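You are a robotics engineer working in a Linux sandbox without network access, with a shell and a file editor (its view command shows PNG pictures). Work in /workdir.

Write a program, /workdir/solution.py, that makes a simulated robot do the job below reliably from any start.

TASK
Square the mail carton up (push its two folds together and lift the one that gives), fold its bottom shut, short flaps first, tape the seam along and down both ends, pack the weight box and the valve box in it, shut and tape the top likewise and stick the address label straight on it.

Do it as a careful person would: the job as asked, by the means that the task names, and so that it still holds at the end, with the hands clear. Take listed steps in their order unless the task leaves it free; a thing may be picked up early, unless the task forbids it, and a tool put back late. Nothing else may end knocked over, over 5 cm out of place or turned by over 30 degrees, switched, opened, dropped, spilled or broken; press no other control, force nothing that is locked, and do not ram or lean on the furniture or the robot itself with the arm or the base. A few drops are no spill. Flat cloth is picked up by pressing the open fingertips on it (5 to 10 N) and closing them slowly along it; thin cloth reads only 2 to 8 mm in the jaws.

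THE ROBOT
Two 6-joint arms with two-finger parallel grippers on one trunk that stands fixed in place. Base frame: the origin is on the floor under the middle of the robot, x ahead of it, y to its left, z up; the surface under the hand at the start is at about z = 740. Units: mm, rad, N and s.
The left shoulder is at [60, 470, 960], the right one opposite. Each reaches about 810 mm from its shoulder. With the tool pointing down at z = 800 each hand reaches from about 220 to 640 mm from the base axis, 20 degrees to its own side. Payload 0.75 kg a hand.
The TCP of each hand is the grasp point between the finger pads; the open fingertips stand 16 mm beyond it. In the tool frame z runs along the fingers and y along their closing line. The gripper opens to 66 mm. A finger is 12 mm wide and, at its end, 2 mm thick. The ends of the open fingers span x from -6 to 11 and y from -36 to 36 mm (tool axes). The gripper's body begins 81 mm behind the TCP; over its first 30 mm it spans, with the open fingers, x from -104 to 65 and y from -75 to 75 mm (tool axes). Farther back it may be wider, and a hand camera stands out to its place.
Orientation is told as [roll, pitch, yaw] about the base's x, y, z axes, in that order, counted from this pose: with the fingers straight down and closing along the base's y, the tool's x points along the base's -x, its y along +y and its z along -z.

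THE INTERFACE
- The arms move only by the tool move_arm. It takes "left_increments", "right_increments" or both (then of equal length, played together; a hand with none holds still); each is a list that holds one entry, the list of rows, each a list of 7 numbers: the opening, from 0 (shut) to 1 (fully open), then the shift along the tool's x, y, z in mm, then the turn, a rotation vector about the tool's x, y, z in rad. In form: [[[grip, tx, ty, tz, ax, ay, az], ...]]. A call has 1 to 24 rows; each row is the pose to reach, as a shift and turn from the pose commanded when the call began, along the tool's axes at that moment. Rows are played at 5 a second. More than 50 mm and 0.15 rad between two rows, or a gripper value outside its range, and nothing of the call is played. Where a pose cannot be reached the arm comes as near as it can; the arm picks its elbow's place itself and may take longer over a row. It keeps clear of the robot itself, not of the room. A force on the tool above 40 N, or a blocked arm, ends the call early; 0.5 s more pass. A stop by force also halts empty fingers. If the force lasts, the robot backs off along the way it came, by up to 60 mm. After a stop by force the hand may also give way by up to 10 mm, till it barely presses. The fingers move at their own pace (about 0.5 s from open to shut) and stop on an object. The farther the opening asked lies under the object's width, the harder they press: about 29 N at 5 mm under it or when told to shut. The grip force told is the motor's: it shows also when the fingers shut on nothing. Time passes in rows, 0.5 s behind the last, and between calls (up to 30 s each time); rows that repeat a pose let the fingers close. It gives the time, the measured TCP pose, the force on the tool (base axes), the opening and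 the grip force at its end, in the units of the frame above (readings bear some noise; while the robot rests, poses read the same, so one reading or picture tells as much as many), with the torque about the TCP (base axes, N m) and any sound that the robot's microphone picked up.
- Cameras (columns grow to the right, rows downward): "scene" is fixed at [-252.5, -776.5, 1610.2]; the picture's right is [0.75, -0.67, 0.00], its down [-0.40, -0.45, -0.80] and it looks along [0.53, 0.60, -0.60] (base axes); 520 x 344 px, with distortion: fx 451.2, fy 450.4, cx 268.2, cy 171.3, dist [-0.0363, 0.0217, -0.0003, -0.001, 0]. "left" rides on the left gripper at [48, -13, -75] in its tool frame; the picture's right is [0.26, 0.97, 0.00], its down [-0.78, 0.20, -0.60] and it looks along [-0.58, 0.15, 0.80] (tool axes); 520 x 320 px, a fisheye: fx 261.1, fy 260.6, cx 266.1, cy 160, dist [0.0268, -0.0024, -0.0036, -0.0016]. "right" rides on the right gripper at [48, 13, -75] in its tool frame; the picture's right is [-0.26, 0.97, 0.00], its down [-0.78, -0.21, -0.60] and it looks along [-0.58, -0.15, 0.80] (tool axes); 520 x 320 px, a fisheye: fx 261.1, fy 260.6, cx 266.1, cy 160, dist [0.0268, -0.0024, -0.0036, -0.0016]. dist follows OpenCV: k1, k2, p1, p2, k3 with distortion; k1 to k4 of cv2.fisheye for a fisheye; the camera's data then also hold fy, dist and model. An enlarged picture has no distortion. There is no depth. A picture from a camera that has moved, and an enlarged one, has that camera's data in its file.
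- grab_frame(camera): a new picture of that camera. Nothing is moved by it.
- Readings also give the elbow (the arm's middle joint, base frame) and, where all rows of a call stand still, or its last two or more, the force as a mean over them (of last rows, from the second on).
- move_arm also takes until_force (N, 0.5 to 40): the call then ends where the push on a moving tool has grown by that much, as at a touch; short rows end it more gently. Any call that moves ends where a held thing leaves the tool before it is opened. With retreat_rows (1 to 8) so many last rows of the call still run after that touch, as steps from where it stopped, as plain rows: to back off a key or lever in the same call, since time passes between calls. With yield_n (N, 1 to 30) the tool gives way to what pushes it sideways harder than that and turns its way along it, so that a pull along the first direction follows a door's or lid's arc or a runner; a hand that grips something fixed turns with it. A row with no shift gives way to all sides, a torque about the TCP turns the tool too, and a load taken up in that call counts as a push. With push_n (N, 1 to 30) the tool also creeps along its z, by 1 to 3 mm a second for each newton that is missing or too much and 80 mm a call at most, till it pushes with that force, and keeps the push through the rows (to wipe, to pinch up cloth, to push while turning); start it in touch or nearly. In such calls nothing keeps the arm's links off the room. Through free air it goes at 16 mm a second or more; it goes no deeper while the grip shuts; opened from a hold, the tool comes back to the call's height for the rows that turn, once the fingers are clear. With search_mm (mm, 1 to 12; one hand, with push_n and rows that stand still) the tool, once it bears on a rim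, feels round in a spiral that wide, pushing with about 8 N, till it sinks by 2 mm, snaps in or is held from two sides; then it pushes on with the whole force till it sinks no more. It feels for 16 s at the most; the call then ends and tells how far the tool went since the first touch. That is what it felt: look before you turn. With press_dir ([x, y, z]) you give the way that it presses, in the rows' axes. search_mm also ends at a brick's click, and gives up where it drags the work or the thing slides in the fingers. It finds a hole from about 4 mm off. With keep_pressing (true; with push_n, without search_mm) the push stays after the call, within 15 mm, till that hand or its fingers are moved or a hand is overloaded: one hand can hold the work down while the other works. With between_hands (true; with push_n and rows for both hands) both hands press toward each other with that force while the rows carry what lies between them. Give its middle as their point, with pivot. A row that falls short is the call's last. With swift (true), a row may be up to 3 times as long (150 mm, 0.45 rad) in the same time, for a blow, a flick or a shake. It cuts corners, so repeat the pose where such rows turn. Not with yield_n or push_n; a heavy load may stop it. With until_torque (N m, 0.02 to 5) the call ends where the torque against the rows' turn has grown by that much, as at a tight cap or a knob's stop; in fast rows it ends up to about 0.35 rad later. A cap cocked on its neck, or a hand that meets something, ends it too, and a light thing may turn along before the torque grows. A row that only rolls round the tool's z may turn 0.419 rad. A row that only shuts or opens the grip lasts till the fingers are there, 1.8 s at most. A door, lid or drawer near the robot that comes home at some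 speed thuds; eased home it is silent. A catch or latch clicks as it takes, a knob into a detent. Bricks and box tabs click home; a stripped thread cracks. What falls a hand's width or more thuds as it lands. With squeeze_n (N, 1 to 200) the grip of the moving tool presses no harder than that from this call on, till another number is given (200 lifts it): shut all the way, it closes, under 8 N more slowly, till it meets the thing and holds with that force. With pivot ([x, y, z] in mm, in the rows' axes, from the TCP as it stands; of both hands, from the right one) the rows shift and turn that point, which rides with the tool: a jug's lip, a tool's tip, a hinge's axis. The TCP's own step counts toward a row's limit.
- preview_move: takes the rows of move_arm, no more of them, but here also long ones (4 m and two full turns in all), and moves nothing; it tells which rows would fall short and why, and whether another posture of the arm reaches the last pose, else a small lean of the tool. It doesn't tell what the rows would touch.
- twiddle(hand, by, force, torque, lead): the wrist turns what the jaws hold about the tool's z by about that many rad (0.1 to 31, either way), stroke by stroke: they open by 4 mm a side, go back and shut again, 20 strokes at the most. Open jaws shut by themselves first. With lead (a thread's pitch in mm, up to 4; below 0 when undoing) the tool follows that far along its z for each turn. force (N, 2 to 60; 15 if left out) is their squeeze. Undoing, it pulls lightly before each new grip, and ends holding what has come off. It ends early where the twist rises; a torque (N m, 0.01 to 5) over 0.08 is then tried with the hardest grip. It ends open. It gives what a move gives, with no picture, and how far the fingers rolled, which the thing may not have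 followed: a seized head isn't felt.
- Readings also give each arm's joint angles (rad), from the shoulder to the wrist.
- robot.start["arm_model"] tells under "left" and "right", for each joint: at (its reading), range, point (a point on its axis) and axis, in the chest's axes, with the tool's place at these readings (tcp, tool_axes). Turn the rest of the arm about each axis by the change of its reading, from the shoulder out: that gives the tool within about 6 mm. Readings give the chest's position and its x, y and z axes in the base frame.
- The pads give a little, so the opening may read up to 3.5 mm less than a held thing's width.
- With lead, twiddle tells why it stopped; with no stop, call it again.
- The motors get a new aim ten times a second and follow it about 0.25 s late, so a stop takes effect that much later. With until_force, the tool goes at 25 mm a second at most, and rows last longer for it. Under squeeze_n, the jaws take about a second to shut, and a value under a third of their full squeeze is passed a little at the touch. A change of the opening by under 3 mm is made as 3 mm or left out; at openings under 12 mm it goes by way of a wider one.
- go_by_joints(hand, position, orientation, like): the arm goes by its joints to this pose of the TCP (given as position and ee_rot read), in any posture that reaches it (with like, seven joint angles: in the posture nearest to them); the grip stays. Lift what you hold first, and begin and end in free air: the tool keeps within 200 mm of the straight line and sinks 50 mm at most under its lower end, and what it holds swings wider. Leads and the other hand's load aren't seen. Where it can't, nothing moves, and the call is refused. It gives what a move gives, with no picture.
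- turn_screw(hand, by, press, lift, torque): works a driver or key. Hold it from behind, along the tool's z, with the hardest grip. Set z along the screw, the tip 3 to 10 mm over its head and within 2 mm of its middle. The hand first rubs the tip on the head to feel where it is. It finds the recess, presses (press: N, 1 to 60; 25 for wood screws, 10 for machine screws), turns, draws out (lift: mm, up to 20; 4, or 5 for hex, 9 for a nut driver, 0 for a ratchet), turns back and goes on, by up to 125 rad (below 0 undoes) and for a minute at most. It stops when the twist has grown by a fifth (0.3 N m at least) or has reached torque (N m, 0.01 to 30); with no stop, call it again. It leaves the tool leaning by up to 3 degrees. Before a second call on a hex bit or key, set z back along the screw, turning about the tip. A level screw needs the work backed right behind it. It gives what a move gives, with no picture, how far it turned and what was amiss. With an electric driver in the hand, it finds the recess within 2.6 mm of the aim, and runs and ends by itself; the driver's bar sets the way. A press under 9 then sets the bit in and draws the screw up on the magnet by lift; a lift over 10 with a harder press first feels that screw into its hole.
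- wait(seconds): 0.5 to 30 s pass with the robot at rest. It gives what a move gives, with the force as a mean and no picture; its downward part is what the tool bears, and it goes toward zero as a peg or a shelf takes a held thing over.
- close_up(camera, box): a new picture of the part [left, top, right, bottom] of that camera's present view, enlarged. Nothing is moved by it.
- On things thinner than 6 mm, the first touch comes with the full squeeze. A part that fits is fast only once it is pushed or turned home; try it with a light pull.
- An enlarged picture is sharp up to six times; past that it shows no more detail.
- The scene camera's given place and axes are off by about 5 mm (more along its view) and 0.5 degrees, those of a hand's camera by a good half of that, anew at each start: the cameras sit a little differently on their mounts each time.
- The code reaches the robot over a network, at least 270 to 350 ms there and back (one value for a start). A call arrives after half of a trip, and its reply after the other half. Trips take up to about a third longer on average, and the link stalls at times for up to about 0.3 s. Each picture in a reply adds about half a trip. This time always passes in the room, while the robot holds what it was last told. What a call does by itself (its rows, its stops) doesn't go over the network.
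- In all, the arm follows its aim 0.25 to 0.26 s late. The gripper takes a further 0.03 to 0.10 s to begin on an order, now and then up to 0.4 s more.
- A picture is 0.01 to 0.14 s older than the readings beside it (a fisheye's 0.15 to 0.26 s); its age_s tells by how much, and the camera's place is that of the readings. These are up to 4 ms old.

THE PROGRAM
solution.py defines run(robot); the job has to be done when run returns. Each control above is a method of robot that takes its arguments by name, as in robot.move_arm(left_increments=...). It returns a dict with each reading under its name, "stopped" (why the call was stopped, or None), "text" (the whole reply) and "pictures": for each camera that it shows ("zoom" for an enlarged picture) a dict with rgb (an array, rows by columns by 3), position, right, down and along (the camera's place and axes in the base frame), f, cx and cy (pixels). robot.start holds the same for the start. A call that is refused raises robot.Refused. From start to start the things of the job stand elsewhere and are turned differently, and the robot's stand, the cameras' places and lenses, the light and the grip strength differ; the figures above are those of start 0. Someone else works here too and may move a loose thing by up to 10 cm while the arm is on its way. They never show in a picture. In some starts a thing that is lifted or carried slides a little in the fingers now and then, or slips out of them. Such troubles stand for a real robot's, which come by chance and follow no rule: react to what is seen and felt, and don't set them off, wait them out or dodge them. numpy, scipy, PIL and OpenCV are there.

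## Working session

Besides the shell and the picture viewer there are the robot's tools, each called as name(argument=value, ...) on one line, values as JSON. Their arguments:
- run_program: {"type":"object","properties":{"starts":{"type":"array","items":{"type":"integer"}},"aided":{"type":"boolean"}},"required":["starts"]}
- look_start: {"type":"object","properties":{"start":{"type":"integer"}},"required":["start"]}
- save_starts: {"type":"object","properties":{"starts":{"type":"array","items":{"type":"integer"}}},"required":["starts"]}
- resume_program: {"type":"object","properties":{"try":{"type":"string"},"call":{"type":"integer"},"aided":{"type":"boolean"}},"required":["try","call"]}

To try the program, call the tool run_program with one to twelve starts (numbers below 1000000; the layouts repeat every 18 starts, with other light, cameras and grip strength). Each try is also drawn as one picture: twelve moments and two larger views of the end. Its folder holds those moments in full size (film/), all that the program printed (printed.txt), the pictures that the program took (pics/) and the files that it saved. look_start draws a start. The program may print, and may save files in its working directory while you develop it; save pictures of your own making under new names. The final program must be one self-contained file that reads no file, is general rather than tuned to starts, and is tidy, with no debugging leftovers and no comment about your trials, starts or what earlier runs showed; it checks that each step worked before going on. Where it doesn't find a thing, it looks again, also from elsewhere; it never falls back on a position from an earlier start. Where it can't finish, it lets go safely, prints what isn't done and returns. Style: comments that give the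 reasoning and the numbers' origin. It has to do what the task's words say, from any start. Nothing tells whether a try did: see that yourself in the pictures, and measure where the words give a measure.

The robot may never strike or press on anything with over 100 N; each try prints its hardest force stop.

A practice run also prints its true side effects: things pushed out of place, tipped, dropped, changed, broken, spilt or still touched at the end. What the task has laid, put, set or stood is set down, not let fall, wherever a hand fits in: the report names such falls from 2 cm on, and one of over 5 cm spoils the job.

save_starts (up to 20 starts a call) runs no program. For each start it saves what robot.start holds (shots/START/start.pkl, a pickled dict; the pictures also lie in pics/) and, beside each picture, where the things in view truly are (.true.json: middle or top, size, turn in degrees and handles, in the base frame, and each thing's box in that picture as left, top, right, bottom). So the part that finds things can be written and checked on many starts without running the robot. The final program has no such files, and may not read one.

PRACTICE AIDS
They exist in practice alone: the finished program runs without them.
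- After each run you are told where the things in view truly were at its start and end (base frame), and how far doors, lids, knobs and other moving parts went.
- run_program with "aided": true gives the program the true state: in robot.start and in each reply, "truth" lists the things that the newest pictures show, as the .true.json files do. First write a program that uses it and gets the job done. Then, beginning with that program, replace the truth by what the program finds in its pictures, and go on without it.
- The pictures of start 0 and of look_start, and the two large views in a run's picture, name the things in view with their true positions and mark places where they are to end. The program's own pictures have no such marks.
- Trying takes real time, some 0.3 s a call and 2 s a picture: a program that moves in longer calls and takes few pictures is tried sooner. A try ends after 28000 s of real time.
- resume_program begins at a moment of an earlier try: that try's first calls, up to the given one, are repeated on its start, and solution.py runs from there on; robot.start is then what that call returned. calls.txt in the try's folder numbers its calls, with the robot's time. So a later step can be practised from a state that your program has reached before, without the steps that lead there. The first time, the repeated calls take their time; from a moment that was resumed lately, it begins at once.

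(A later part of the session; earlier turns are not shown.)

View /workdir/pics/m.png

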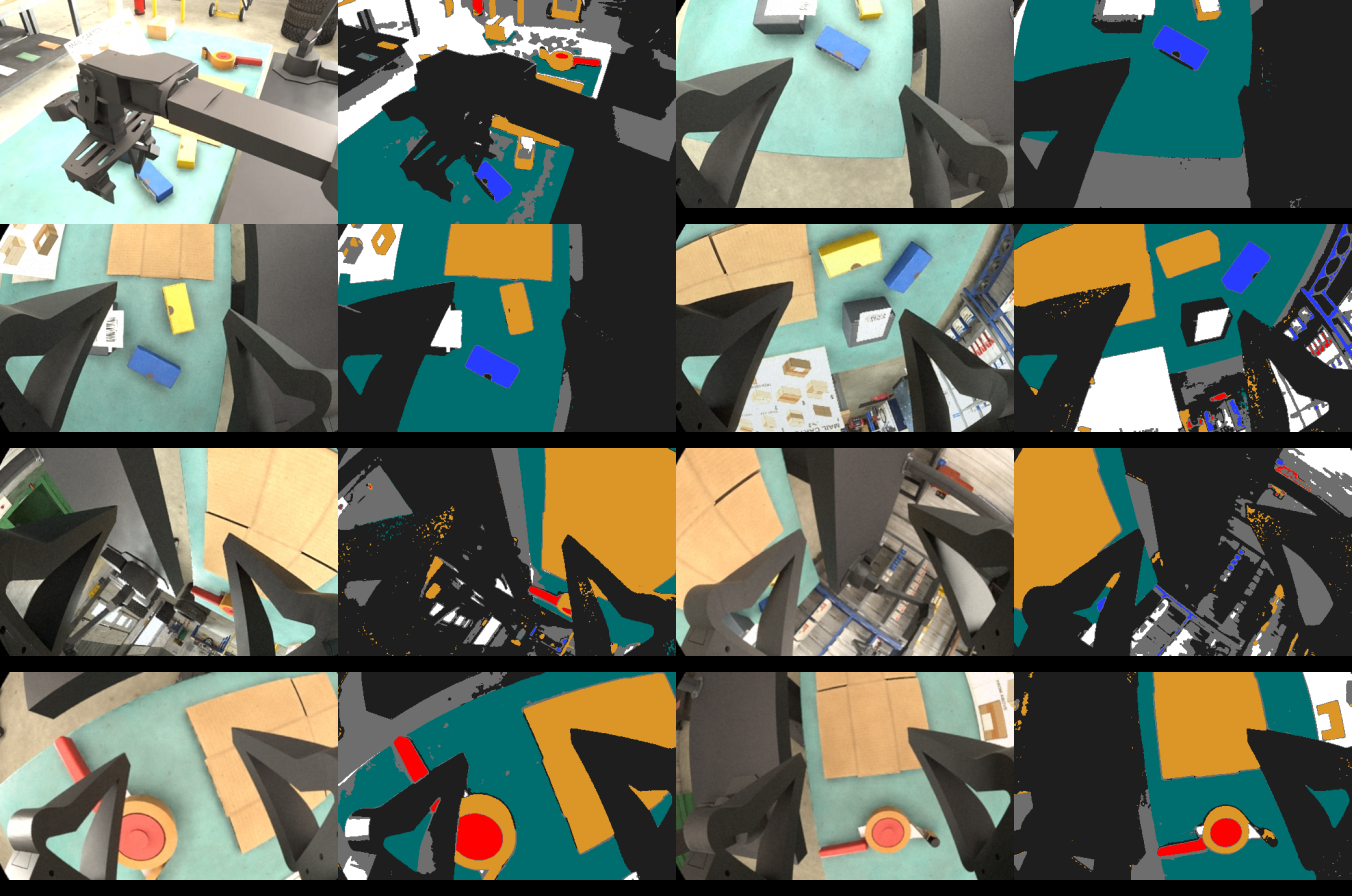

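```bash
cd /workdir; wc -l src/* tools/* steps.py lib1.py exp.py
```

```text
  303 src/1_core.py
  244 src/2_see.py
   90 src/3_things.py
   45 src/4_job.py
   76 src/dev.py
   47 tools/calfit.py
   36 tools/calmodel.py
   36 tools/calmodel2.py
   19 tools/calstart.py
   17 tools/calview.py
   16 tools/colours.py
   48 tools/design.py
   49 tools/dry.py
   30 tools/dry0.py
   23 tools/fric.py
   25 tools/hand.py
    8 tools/hp.sh
    4 tools/last.sh
   20 tools/layouts.py
   14 tools/mk.py
   15 tools/mont.py
   30 tools/off.py
    9 tools/plot.py
    6 tools/poses.py
   11 tools/rect.py
   37 tools/stiff.py
  193 steps.py
  229 lib1.py
   28 exp.py
 1708 total
```

```bash
cd /workdir; cat src/1_core.py src/2_see.py
```

```text
"""Squares up, packs, tapes and labels the mail carton with two soft arms.

Units are mm, rad, N and s, in the base frame, unless a name or comment says degrees.
The file has four parts: the arms, the vision, the shapes of the things, and the job.
"""
from collections import namedtuple

import cv2
import numpy as np
from scipy.ndimage import map_coordinates
from scipy.spatial import cKDTree
from scipy.spatial.transform import Rotation

TABLE = 740.0
SIDE = {'left': 1, 'right': -1}
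ZERO = np.zeros(3)
UP = np.array([0.0, 0.0, 1.0])


class Trouble(Exception):
    """A step did not go as planned."""


def check(ok, what):
    if not ok:
        raise Trouble(what)


def vec(*v):
    return np.array(v, float)


def unit(v):
    return v / np.linalg.norm(v, axis=-1, keepdims=True)


def rx(a):
    c, s = np.cos(a), np.sin(a)
    return np.array([[1, 0, 0], [0, c, -s], [0, s, c]])


def ry(a):
    c, s = np.cos(a), np.sin(a)
    return np.array([[c, 0, s], [0, 1, 0], [-s, 0, c]])


def rz(a):
    c, s = np.cos(a), np.sin(a)
    return np.array([[c, -s, 0], [s, c, 0], [0, 0, 1]])


def turn(v):
    return Rotation.from_rotvec(v).as_matrix()


def turn_of(R):
    return Rotation.from_matrix(R).as_rotvec()


# ---------------------------------------------------------------------------- the arms

DOWN = np.diag([-1.0, 1.0, -1.0])     # tool axes with the fingers down, closing along y
TIP = vec(0, 0, 16)                   # the fingertips' middle in the tool frame
# Links and ranges are those of robot.start["arm_model"].
UPPER, CRANK = np.hypot(60, 300), np.arctan2(60, 300)
FOREARM, HAND = 300, 200
LOW = vec(-3.054, -1.815, 0.035, -3.054, -1.833, -3.054)
HIGH = vec(3.054, 1.222, 3.107, 3.054, 2.199, 3.054)
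FLANGE = ry(np.pi / 2)
STIFF = vec(140, 225, 225, 100, 135, 30)   # N m/rad, measured by pressing on the table

# Where a hand is to be: TCP, tool axes, opening (None keeps it) and the force it is to exert.
Aim = namedtuple('Aim', 'p R grip push', defaults=(None, ZERO))


class Arm:
    """Kinematics and state of one arm.

    The few degrees by which the hand lies off its reading behave like a constant offset in each
    joint. `cal` holds those six offsets, the shoulder's shift, and the turn and shift of the hand
    camera on its mount; `SPREAD` is how far off each may be expected to be.
    """
    SPREAD = np.r_[[0.04] * 6, [5] * 3, [0.006] * 3, [3] * 3]

    def __init__(self, name):
        self.name, self.side = name, SIDE[name]
        self.shoulder = vec(60, 470 * self.side, 960)
        self.cal = np.zeros(15)
        self.bias = np.zeros(6)       # what is left of the joints' lag, learnt in free air
        self.grip = 1.0

    def chain(self, q):
        """Nominal TCP and tool axes, and each joint's axis and a point on it."""
        waist = rz(q[0])
        fore = waist @ ry(q[1] + q[2] - np.pi / 2)
        rolled = fore @ rx(q[3])
        R = rolled @ ry(q[4]) @ rx(q[5]) @ FLANGE
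        elbow = self.shoulder + waist @ ry(q[1]) @ vec(60, 0, 300)
        wrist = elbow + FOREARM * fore[:, 0]
        axes = np.array([UP, waist[:, 1], waist[:, 1], fore[:, 0], rolled[:, 1], R[:, 2]])
        points = np.array([self.shoulder, self.shoulder, elbow, wrist, wrist, wrist])
        return wrist + HAND * R[:, 2], R, axes, points

    def solve(self, p, R, near=None):
        """Nominal joints for a pose: the wrist posture nearest to `near`, else the less twisted."""
        w = p - HAND * R[:, 2] - self.shoulder
        d = np.linalg.norm(w)
        if not 40 < d < UPPER + FOREARM - 0.01:
            return None
        q1 = np.arctan2(w[1], w[0])
        q2 = np.arccos(w[2] / d) - np.arccos((UPPER**2 + d * d - FOREARM**2) / (2 * UPPER * d)) - CRANK
        q3 = np.pi - np.arccos((UPPER**2 + FOREARM**2 - d * d) / (2 * UPPER * FOREARM)) + CRANK
        M = (rz(q1) @ ry(q2 + q3 - np.pi / 2)).T @ R @ FLANGE.T
        bend = np.arccos(np.clip(M[0, 0], -1, 1))
        if near is not None and bend < 0.06:      # straight wrist: the forearm keeps its roll
            M = rx(-near[3]) @ M
            q5 = np.arctan2(-M[2, 0], M[0, 0])
            M = ry(-q5) @ M
            return vec(q1, q2, q3, near[3], q5, np.arctan2(M[2, 1], M[1, 1]))
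        both = [vec(q1, q2, q3, np.arctan2(s * M[1, 0], -s * M[2, 0]), s * bend,
                    np.arctan2(s * M[0, 1], s * M[0, 2])) for s in (1, -1)]
        if near is None:
            return min(both, key=lambda q: abs(q[3]) + 0.3 * abs(q[5]) + 9 * (margin(q) < 0.1))
        return min(both, key=lambda q: np.abs(q - near)[3:].sum())

    def pose(self, q):
        """True TCP and tool axes at the joint readings q."""
        p, R = self.chain(q + self.cal[:6])[:2]
        return p + self.cal[6:9], R

    def joints(self, aim, near=None):
        """Joint readings at which the hand truly is at the aim."""
        q = self.solve(aim.p - self.cal[6:9], aim.R, None if near is None else near + self.cal[:6])
        return None if q is None else q - self.cal[:6]

    def place(self, view):
        """True place and axes of the hand camera when it took the view."""
        p, R = self.pose(view.q)
        return p + R @ (view.origin + self.cal[12:]), R @ turn(self.cal[9:12]) @ view.axes

    def give(self, q, push):
        """How far the soft joints must be told past q for the fingertips to exert `push`."""
        p, R, axes, points = self.chain(q)
        return np.einsum('ij,ij->i', axes, np.cross(p + R @ TIP - points, push)) / 1000 / STIFF

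    def lag(self, q, sense):
        """Where the joints come to rest off their command, given the sense each last moved in.

        Friction holds a joint back and the links' weight sags shoulder and elbow; the numbers
        (kg, and mrad per N m) are fitted to commands against readings in free air.
        """
        _, R, axes, points = self.chain(q)
        hand = points[3] + 90 * R[:, 2] - 15 * R[:, 0]
        masses = ((0.8, hand), (0.6, points[3]), (0.9, points[2]))
        shoulder, elbow = (axes[j] @ np.cross(sum(m * (c - points[j]) for m, c in masses), UP) * 9.81e-3
                           for j in (1, 2))
        friction = vec(3.4, 8 + 1.4 * abs(shoulder), 8, 4.3, 4, 4.8)
        return -(sense * friction + vec(0, 2.45 * shoulder, 1.15 * elbow, 0, 0, 0)) / 1000

    def read(self, reply):
        name = self.name
        self.told = (np.array(reply[name + '_position']),
                     Rotation.from_euler('xyz', reply[name + '_ee_rot']).as_matrix() @ DOWN)
        q = np.delete(reply[name + '_joint angles'], 2)       # the third of the seven is fixed
        q = q * (vec(-1, 1, 1, -1, 1, -1) if self.side > 0 else 1)
        fine = self.solve(*self.told, q)                      # the pose has more digits
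        self.now = fine if fine is not None and np.abs(fine - q).max() < 0.02 else q
        self.p, self.R = self.pose(self.now)
        self.gap = reply[name + '_finger_gap']

    def restart(self, stopped):
        """Takes the arm as it stands for its aim. After a stop the robot does the same."""
        self.q, self.sense, self.push = self.now.copy(), np.zeros(6), ZERO
        self.sent = self.told if stopped else self.chain(self.q - self.lag(self.q, self.sense) - self.bias)[:2]

    @property
    def aim(self):
        return Aim(*self.pose(self.q), self.grip, self.push)


def margin(q):
    """How far the joints are from the ends of their ranges."""
    return -1.0 if q is None else np.minimum(q - LOW, HIGH - q).min()


class Rig:
    """Moves both arms to true poses in the base frame."""

    def __init__(self, robot):
        self.robot = robot
        self.arms = {name: Arm(name) for name in SIDE}
        self.left, self.right = self.arms.values()
        self.take(robot.start)
        for arm in self.arms.values():
            arm.restart(False)
            arm.sent = (arm.sent[0], DOWN)

    def take(self, reply):
        if 'left_position' in reply:
            for arm in self.arms.values():
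                arm.read(reply)
        return reply

    def wait(self, seconds):
        self.take(self.robot.wait(seconds=seconds))

    def play(self, tracks, **options):
        """Plays, for each hand, a list of (joints, opening, push); the lists are equally long."""
        arms = [self.arms[name] for name in tracks]
        last = [(a.q + a.give(a.q, a.push), a.sense, a.sent) for a in arms]
        rows = []
        for points in zip(*tracks.values()):
            goal = []
            for a, (q, _, push), (before, sense, _) in zip(arms, points, last):
                q = q + a.give(q, push)
                sense = np.clip(sense + (q - before) / 0.002, -1, 1)
                goal.append((q, sense, a.chain(q - a.lag(q, sense) - a.bias)[:2]))
            legs = [(*old[2], new[2][0] - old[2][0], turn_of(old[2][1].T @ new[2][1]))
                    for old, new in zip(last, goal)]
            n = 1 + int(max(max(np.linalg.norm(d) / 49, np.linalg.norm(w) / 0.147) for _, _, d, w in legs))
            rows += [[((p + d * i / n, R @ turn(w * i / n)), new[1], *point)
                      for (p, R, d, w), new, point in zip(legs, goal, points)] for i in range(1, n + 1)]
            last = goal
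        for first in range(0, len(rows), 24):
            part = rows[first:first + 24]
            for k, a in enumerate(arms):
                p0, R0 = a.sent
                options[a.name + '_increments'] = [[
                    np.r_[grip, R0.T @ (p - p0), turn_of(R0.T @ R)].tolist()
                    for (p, R), _, _, grip, _ in (row[k] for row in part)]]
            reply = self.take(self.robot.move_arm(**options))
            for a, row in zip(arms, part[-1]):
                a.sent, a.sense, a.q, a.grip, a.push = row
                if reply['stopped']:
                    a.restart(True)
            check(not reply['stopped'], 'an arm was stopped on its way')

    def move(self, paths, step=20, twist=0.12, hold=0, **options):
        """Moves in straight lines through lists of aims, at most `step` mm and `twist` rad a row."""
        paths = {name: [path] if isinstance(path, Aim) else path for name, path in paths.items()}
        here = {name: self.arms[name].aim for name in paths}
        tracks = {name: [(self.arms[name].q,)] for name in paths}
        for aims in zip(*paths.values()):
            legs = {name: (here[name], aim if aim.grip is not None else aim._replace(grip=here[name].grip),
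                           turn_of(here[name].R.T @ aim.R)) for name, aim in zip(paths, aims)}
            n = int(np.ceil(max(max(np.linalg.norm(b.p - a.p) / step, np.linalg.norm(w) / twist,
                                    np.linalg.norm(b.push - a.push) / 4, 1) for a, b, w in legs.values())))
            for name, (a, b, w) in legs.items():
                for t in np.arange(1, n + 1) / n:
                    before = tracks[name][-1][0]
                    q = self.arms[name].joints(Aim(a.p + (b.p - a.p) * t, a.R @ turn(w * t)), before)
                    check(margin(q) > 0.02 and np.abs(q - before).max() < 1, 'a place is out of reach')
                    tracks[name].append((q, b.grip, a.push + (b.push - a.push) * t))
                here[name] = b
        self.play({name: track[1:] + track[-1:] * hold for name, track in tracks.items()}, **options)

    def swing(self, goals):
        """Goes joint by joint, through free air, to aims or to joint readings."""
        ends = {}
        for name, goal in goals.items():
            arm = self.arms[name]
            q, grip = (arm.joints(goal), goal.grip) if isinstance(goal, Aim) else (vec(*goal), None)
            check(margin(q) > 0.02, 'a place is out of reach')
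            ends[name] = (arm.q, q - arm.q, arm.grip if grip is None else grip)
        n = 1 + int(max(np.abs(d / vec(.07, .07, .07, .12, .12, .14)).max() for _, d, _ in ends.values()))
        self.play({name: [(q + d * i / n, grip, ZERO) for i in range(1, n + 1)]
                   for name, (q, d, grip) in ends.items()})
        self.arrive(*goals)

    def arrive(self, *names):
        """Near its own body the robot falls short without a word and counts on from there."""
        for name in names:
            arm = self.arms[name]
            aim, q = arm.aim, arm.q
            if np.linalg.norm(arm.p - aim.p) > 14 or np.linalg.norm(turn_of(arm.R.T @ aim.R)) > 0.06:
                arm.bias[:] = 0
                arm.restart(False)
                check(np.abs(q - arm.q).max() < 0.3, 'an arm fell short')
                self.play({name: [(arm.q + (q - arm.q) * t, arm.grip, ZERO) for t in (.25, .5, .75, 1)]})
                check(np.linalg.norm(arm.p - aim.p) < 14, 'an arm fell short')

    def settle(self, *names, within=1.5):
        """Works off what the hands stand off their aims. Only in free air: a touch would be learnt."""
        self.arrive(*names)
        for _ in range(4):
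            tracks = {}
            for name in names:
                arm = self.arms[name]
                aim = arm.aim
                if max(np.linalg.norm(arm.p - aim.p), 80 * np.linalg.norm(turn_of(arm.R.T @ aim.R))) < within:
                    continue
                error = arm.q - arm.now
                off = np.abs(error) > 0.0012 * within
                # A joint that has to turn back first crosses its friction band, which lag() adds.
                gain = np.where(np.sign(error) * arm.sense > 0.5, 0.9, 0.4)
                arm.bias = np.where(off, np.clip(arm.bias - gain * error, -0.025, 0.025), arm.bias)
                arm.sense = np.where(off, np.sign(error), arm.sense)
                tracks[name] = [(arm.q, arm.grip, arm.push)]
            if not tracks:
                return
            self.play(tracks)


# ---------------------------------------------------------------------------- the vision

class Stand:
    """The scene camera's mount; `cal` holds its turn and shift."""
    SPREAD = np.r_[[0.009] * 3, [6] * 3]

    def __init__(self):
        self.cal = np.zeros(6)

    def place(self, view):
        return view.origin + self.cal[3:], turn(self.cal[:3]) @ view.axes


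class View:
    """A picture, sorted into the colours of the things, and the camera that took it."""

    def __init__(self, picture, mount):
        self.mount = mount
        self.origin = np.array(picture['position'])
        self.axes = np.column_stack([picture[k] for k in ('right', 'down', 'along')])
        if isinstance(mount, Arm):
            p, R = mount.told
            self.q, self.origin, self.axes = mount.now, R.T @ (self.origin - p), R.T @ self.axes
        self.focal = vec(picture['f'], picture.get('fy', picture['f']))
        self.middle = vec(picture['cx'], picture['cy'])
        self.fisheye = picture.get('model') == 'fisheye'
        k = np.r_[picture.get('dist', []), np.zeros(5)]
        self.dist = k[:4] if self.fisheye else k[:2]       # the other terms are under 0.3 px
        # Log colour ratios hardly change with the light. The cast is taken out by the teal table,
        # whose ratios are green/red 0.32 and blue/green -0.025.
        r, g, b = np.log(cv2.GaussianBlur(np.float32(picture['rgb']), (0, 0), 0.7) + 2).transpose(2, 0, 1)
        gr, bg = g - r, b - g
        teal = (gr > 0.19) & (np.abs(bg) < 0.17) & (g > 4.2)
        if teal.sum() > 1500:
            gr = gr - np.clip(np.median(gr[teal]) - 0.32, -0.04, 0.08)
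            bg = bg - np.median(bg[teal]) - 0.025
        level = np.median(g[teal]) if teal.any() else 5.0
        self.hue = np.dstack([gr, bg, 0.1 * g])
        lit = g > 3.3
        white = (np.abs(gr) < 0.13) & (np.abs(bg + 0.01) < 0.1) & (g > min(level + 0.08, 5.48))
        self.mask = {'table': lit & (gr > 0.19) & (np.abs(bg + 0.025) < 0.15),
                     'warm': lit & (gr < 0.08) & (gr > -0.55) & (bg < -0.17),
                     'blue': lit & (gr > 0.2) & (bg > 0.24),
                     'red': lit & (gr < -0.5) & (bg > -0.3),
                     'white': filled(cv2.morphologyEx(np.uint8(white), cv2.MORPH_CLOSE, np.ones((3, 3))))}
        self.dark = (np.abs(gr) < 0.19) & (np.abs(bg) < 0.17) & (g < level - 0.3) | ~lit
        self.outlines = {}

    def place(self):
        return self.mount.place(self)

    def stretch(self, r):
        return 1 + sum(k * r ** (2 * i + 2) for i, k in enumerate(self.dist))

    def pixels(self, points):
        """Where points of the base frame show, and whether they are inside the picture."""
        origin, axes = self.place()
        d = (points - origin) @ axes
        off = np.hypot(d[:, 0], d[:, 1]) + 1e-9
        angle = np.minimum(np.arctan2(off, d[:, 2]), 1.3)
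        r = angle if self.fisheye else np.tan(np.minimum(angle, 0.9))
        uv = self.middle + self.focal * d[:, :2] * (r * self.stretch(r) / off)[:, None]
        size = vec(*self.hue.shape[1::-1])
        return uv, (angle < 1.15) & ((uv > 1) & (uv < size - 2)).all(1)

    def rays(self, uv):
        """Unit rays of pixels, in the camera's axes."""
        xy = (uv - self.middle) / self.focal
        r = seen = np.linalg.norm(xy, axis=1) + 1e-9
        for _ in range(6):
            r = seen / self.stretch(r)
        angle = r if self.fisheye else np.arctan(r)
        return np.column_stack([xy * (np.sin(angle) / seen)[:, None], np.cos(angle)])

    def shows(self, mask, points):
        uv, inside = self.pixels(points)
        u, v = np.where(inside[:, None], uv + 0.5, 0).astype(int).T
        return inside & mask[v, u]

    def outline(self, colour):
        """Rays along a colour's border and their outward directions.

        Only borders against what lies behind the thing count, so an arm in front adds no edge.
        """
        if colour not in self.outlines:
            mask = self.mask[colour]
            behind = {'white': ~mask, 'red': ~mask & ~self.dark}.get(colour, self.mask['table'])
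            v, u = np.nonzero(mask & (cv2.erode(np.uint8(mask), np.ones((3, 3))) == 0))
            soft = cv2.GaussianBlur(np.float32(mask), (0, 0), 1.5)
            normal = unit(np.column_stack([-g[v, u] for g in np.gradient(soft)[::-1]]) + 1e-9)[::3]
            uv = np.column_stack([u, v])[::3]
            steps = np.arange(-3, 4.6, 0.5)
            line = (uv[:, None] + steps[:, None] * normal[:, None]).transpose(2, 0, 1)[::-1]
            good = (map_coordinates(np.uint8(mask), line[:, :, :3], order=0).all(1)
                    & map_coordinates(np.uint8(behind), line[:, :, -2:], order=0).all(1))
            uv, normal = uv[good], normal[good]
            hue = np.dstack([map_coordinates(self.hue[..., c], line[:, good], order=1) for c in range(3)])
            hue = hue - hue[:, :1]
            share = np.einsum('nsc,nc->ns', hue, hue[:, -1]) / ((hue[:, -1] ** 2).sum(1)[:, None] + 1e-9)
            # The edge lies where the colour is half way over, to a fraction of a pixel.
            uv = uv + normal * (steps[-1] + 0.25 - 0.5 * np.clip(2 * share - 0.5, 0, 1).sum(1))[:, None]
            along = self.rays(uv + normal[:, ::-1] * (-1, 1)) - self.rays(uv)
            self.outlines[colour] = self.rays(uv), unit(np.cross(along, self.rays(uv)))
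        return self.outlines[colour]


def filled(mask):
    outer = cv2.findContours(mask, cv2.RETR_EXTERNAL, cv2.CHAIN_APPROX_SIMPLE)[0]
    return cv2.drawContours(np.zeros_like(mask), outer, -1, 1, -1) > 0


# A shape is a union of blocks: arrays of their middles, axes and half sizes.
Shape = namedtuple('Shape', 'middle axes half')
CORNERS = np.array([(x, y, z) for x in (-1, 1) for y in (-1, 1) for z in (-1, 1)], float)
EDGE_MIDDLES = np.array([np.roll((0, a, b), k) for k in range(3) for a in (-1, 1) for b in (-1, 1)], float)


def shape(blocks, p, R):
    """Blocks given as (middle, axes, half sizes) in a thing's own frame, put at its pose."""
    middle, axes, half = (np.array(part, float) for part in zip(*blocks))
    return Shape(p + middle @ R.T, R @ axes, half)


def corners(body):
    return body.middle[:, None] + np.einsum('nij,nkj->nki', body.axes, CORNERS * body.half[:, None])


def edge_planes(body, eye, block, point, along):
    """Rays from the eye to points on the blocks' edges, and the planes through eye and edge."""
    ray = body.middle[block] + np.einsum('nij,nj->ni', body.axes[block], point * body.half[block]) - eye
    return unit(ray), unit(np.cross(ray, np.einsum('nij,nj->ni', body.axes[block], along)))


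def silhouette(body, eye):
    """Points every 6 mm on those edges that bound the shape as seen from the eye."""
    local = np.einsum('nji,nj->ni', body.axes, eye - body.middle)
    facing = (local[:, None] * EDGE_MIDDLES > body.half[:, None]).sum(2)
    block, edge = np.nonzero(facing == 1)
    along = 1 - np.abs(EDGE_MIDDLES[edge])
    count = 1 + ((along * body.half[block]).sum(1) / 3).astype(int)
    t = np.concatenate([(2 * np.arange(n) + 1) / n - 1 for n in count])
    block, edge, along = (np.repeat(a, count, 0) for a in (block, edge, along))
    point = EDGE_MIDDLES[edge] + t[:, None] * along
    ray, normal = edge_planes(body, eye, block, point, along)
    outward = np.sign(np.einsum('ni,ni->n', normal, eye - body.middle[block]))[:, None]
    # A ray 2.5 mm beside a true outline point misses every block.
    beside = ray + normal * outward * 2.5 / np.linalg.norm(local, axis=1).mean()
    slope = 1 / (np.einsum('bji,nj->nbi', body.axes, beside) + 1e-12)
    near, reach = -local * slope, body.half * np.abs(slope)
    free = ((near - reach).max(2) > (near + reach).min(2)).all(1)
    return block[free], point[free], (along * outward)[free]


Fit = namedtuple('Fit', 'x sigma points wrong')
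PIXEL = 260       # errors are counted in pixels of a hand camera


def fit(views, colour, model, prior, spread, start=None, gates=(24, 16, 10, 6, 4, 3, 3)):
    """Fits model(x), a shape, to the colour's outlines in all views.

    Each outline point is paired with the nearest silhouette point that faces the same way, within
    a gate that narrows. Gives x, its standard errors, the number of points that agree and the
    share of the shape through which the table shows, which is near 0 if the fit is right.
    """
    x = np.array(prior if start is None else start, float)
    for gate in gates:
        body, pairs = model(x), []
        for view in views:
            rays, normals = view.outline(colour)
            eye, axes = view.place()
            edges = silhouette(body, eye)
            if len(rays) and len(edges[0]):
                ray, normal = (a @ axes for a in edge_planes(body, eye, *edges))
                scale = PIXEL if view.fisheye else 3 * PIXEL      # the scene camera is 3 times as far
                far, k = cKDTree(np.hstack([ray * scale, normal * gate])).query(
                    np.hstack([rays * scale, normals * gate]))
                near = (far < gate + 3) & (np.einsum('ni,ni->n', normal[k], normals) > 0.8)
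                pairs.append((view, rays[near] * scale, [e[k[near]] for e in edges]))

        def errors(x):
            body, parts = model(x), [np.zeros(0)]
            for view, rays, edges in pairs:
                eye, axes = view.place()
                parts.append(np.einsum('ni,ni->n', edge_planes(body, eye, *edges)[1] @ axes, rays))
            return np.concatenate(parts)

        error = errors(x)
        slopes = np.column_stack([(errors(x + d) - error) * 1e3 for d in np.diag(spread) / 1e3])
        # The points of one view share their errors, so a view counts for 40 of them at most.
        trust = np.concatenate([[]] + [np.full(len(rays), 40 / (40 + len(rays))) for _, rays, _ in pairs])
        change = np.zeros(len(x))
        for _ in range(4):
            weight = trust / (1 + ((error + slopes @ change) * 3 / gate) ** 2) * min(1, 6 / gate) ** 2
            normal_matrix = slopes.T @ (slopes * weight[:, None]) + np.eye(len(x))
            change = -np.linalg.solve(normal_matrix, slopes.T @ (weight * error) + (x - prior) / spread)
        x = x + change * spread
    body = model(x)
    inner = (body.middle[:, None] + 0.75 * (corners(body) - body.middle[:, None])).reshape(-1, 3)
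    table, own = (sum(v.shows(v.mask[c], inner).sum() for v in views) for c in ('table', colour))
    return Fit(x, np.sqrt(np.diag(np.linalg.inv(normal_matrix))) * spread,
               int((np.abs(error + slopes @ change) < 1.5).sum()), (table + 0.1) / (table + own + 0.1))


CELL = 4          # mm a cell in plans of the table, which cover all that the arms reach
PLAN = np.dstack(np.meshgrid(np.arange(120, 860, CELL), np.arange(-900, 800, CELL), indexing='ij'))


def votes(views, colour, z):
    """For each cell of the plan, in how many views its point at height z has the colour."""
    points = np.column_stack([PLAN.reshape(-1, 2), np.full(PLAN.size // 2, z)])
    return sum(np.float32(v.shows(v.mask[colour], points)) for v in views).reshape(PLAN.shape[:2])


def footprint(body, origin, size):
    """The cells that a shape covers, in a plan whose first cell lies at the origin."""
    plan = np.zeros(size, np.uint8)
    for block in corners(body):
        cv2.fillConvexPoly(plan, cv2.convexHull(np.int32((block[:, 1::-1] - origin[::-1]) / CELL + 0.5)), 1)
    return filled(plan)


def search(views, colour, model, yaws, zone):
    """Rough x, y and yaw of a thing: where, in the zone, its footprint best covers its colour."""
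    body = model(vec(0, 0, 0))
    points = corners(body).reshape(-1, 3)
    z = (points[:, 2].min() + points[:, 2].max()) / 2
    own, table = votes(views, colour, z), votes(views, 'table', z)
    evidence = (own - table) / (own + table + 0.5)
    n = int(np.linalg.norm(points[:, :2], axis=1).max() / CELL) + 6
    best = []
    for yaw in yaws:
        inside = footprint(model(vec(0, 0, yaw)), vec(-n, -n) * CELL, (2 * n + 1,) * 2)
        ring = (cv2.dilate(np.uint8(inside), np.ones((9, 9))) > 0) & ~inside
        score = cv2.filter2D(evidence, -1, np.float32(inside / inside.sum() - 0.4 * ring / ring.sum()),
                             borderType=cv2.BORDER_CONSTANT)
        score[~zone] = -9
        best.append((score.max(), *PLAN.reshape(-1, 2)[score.argmax()], yaw))
    return vec(*max(best)[1:])


def around(p, radius):
    return np.linalg.norm(PLAN - p[:2], axis=2) < radius
```

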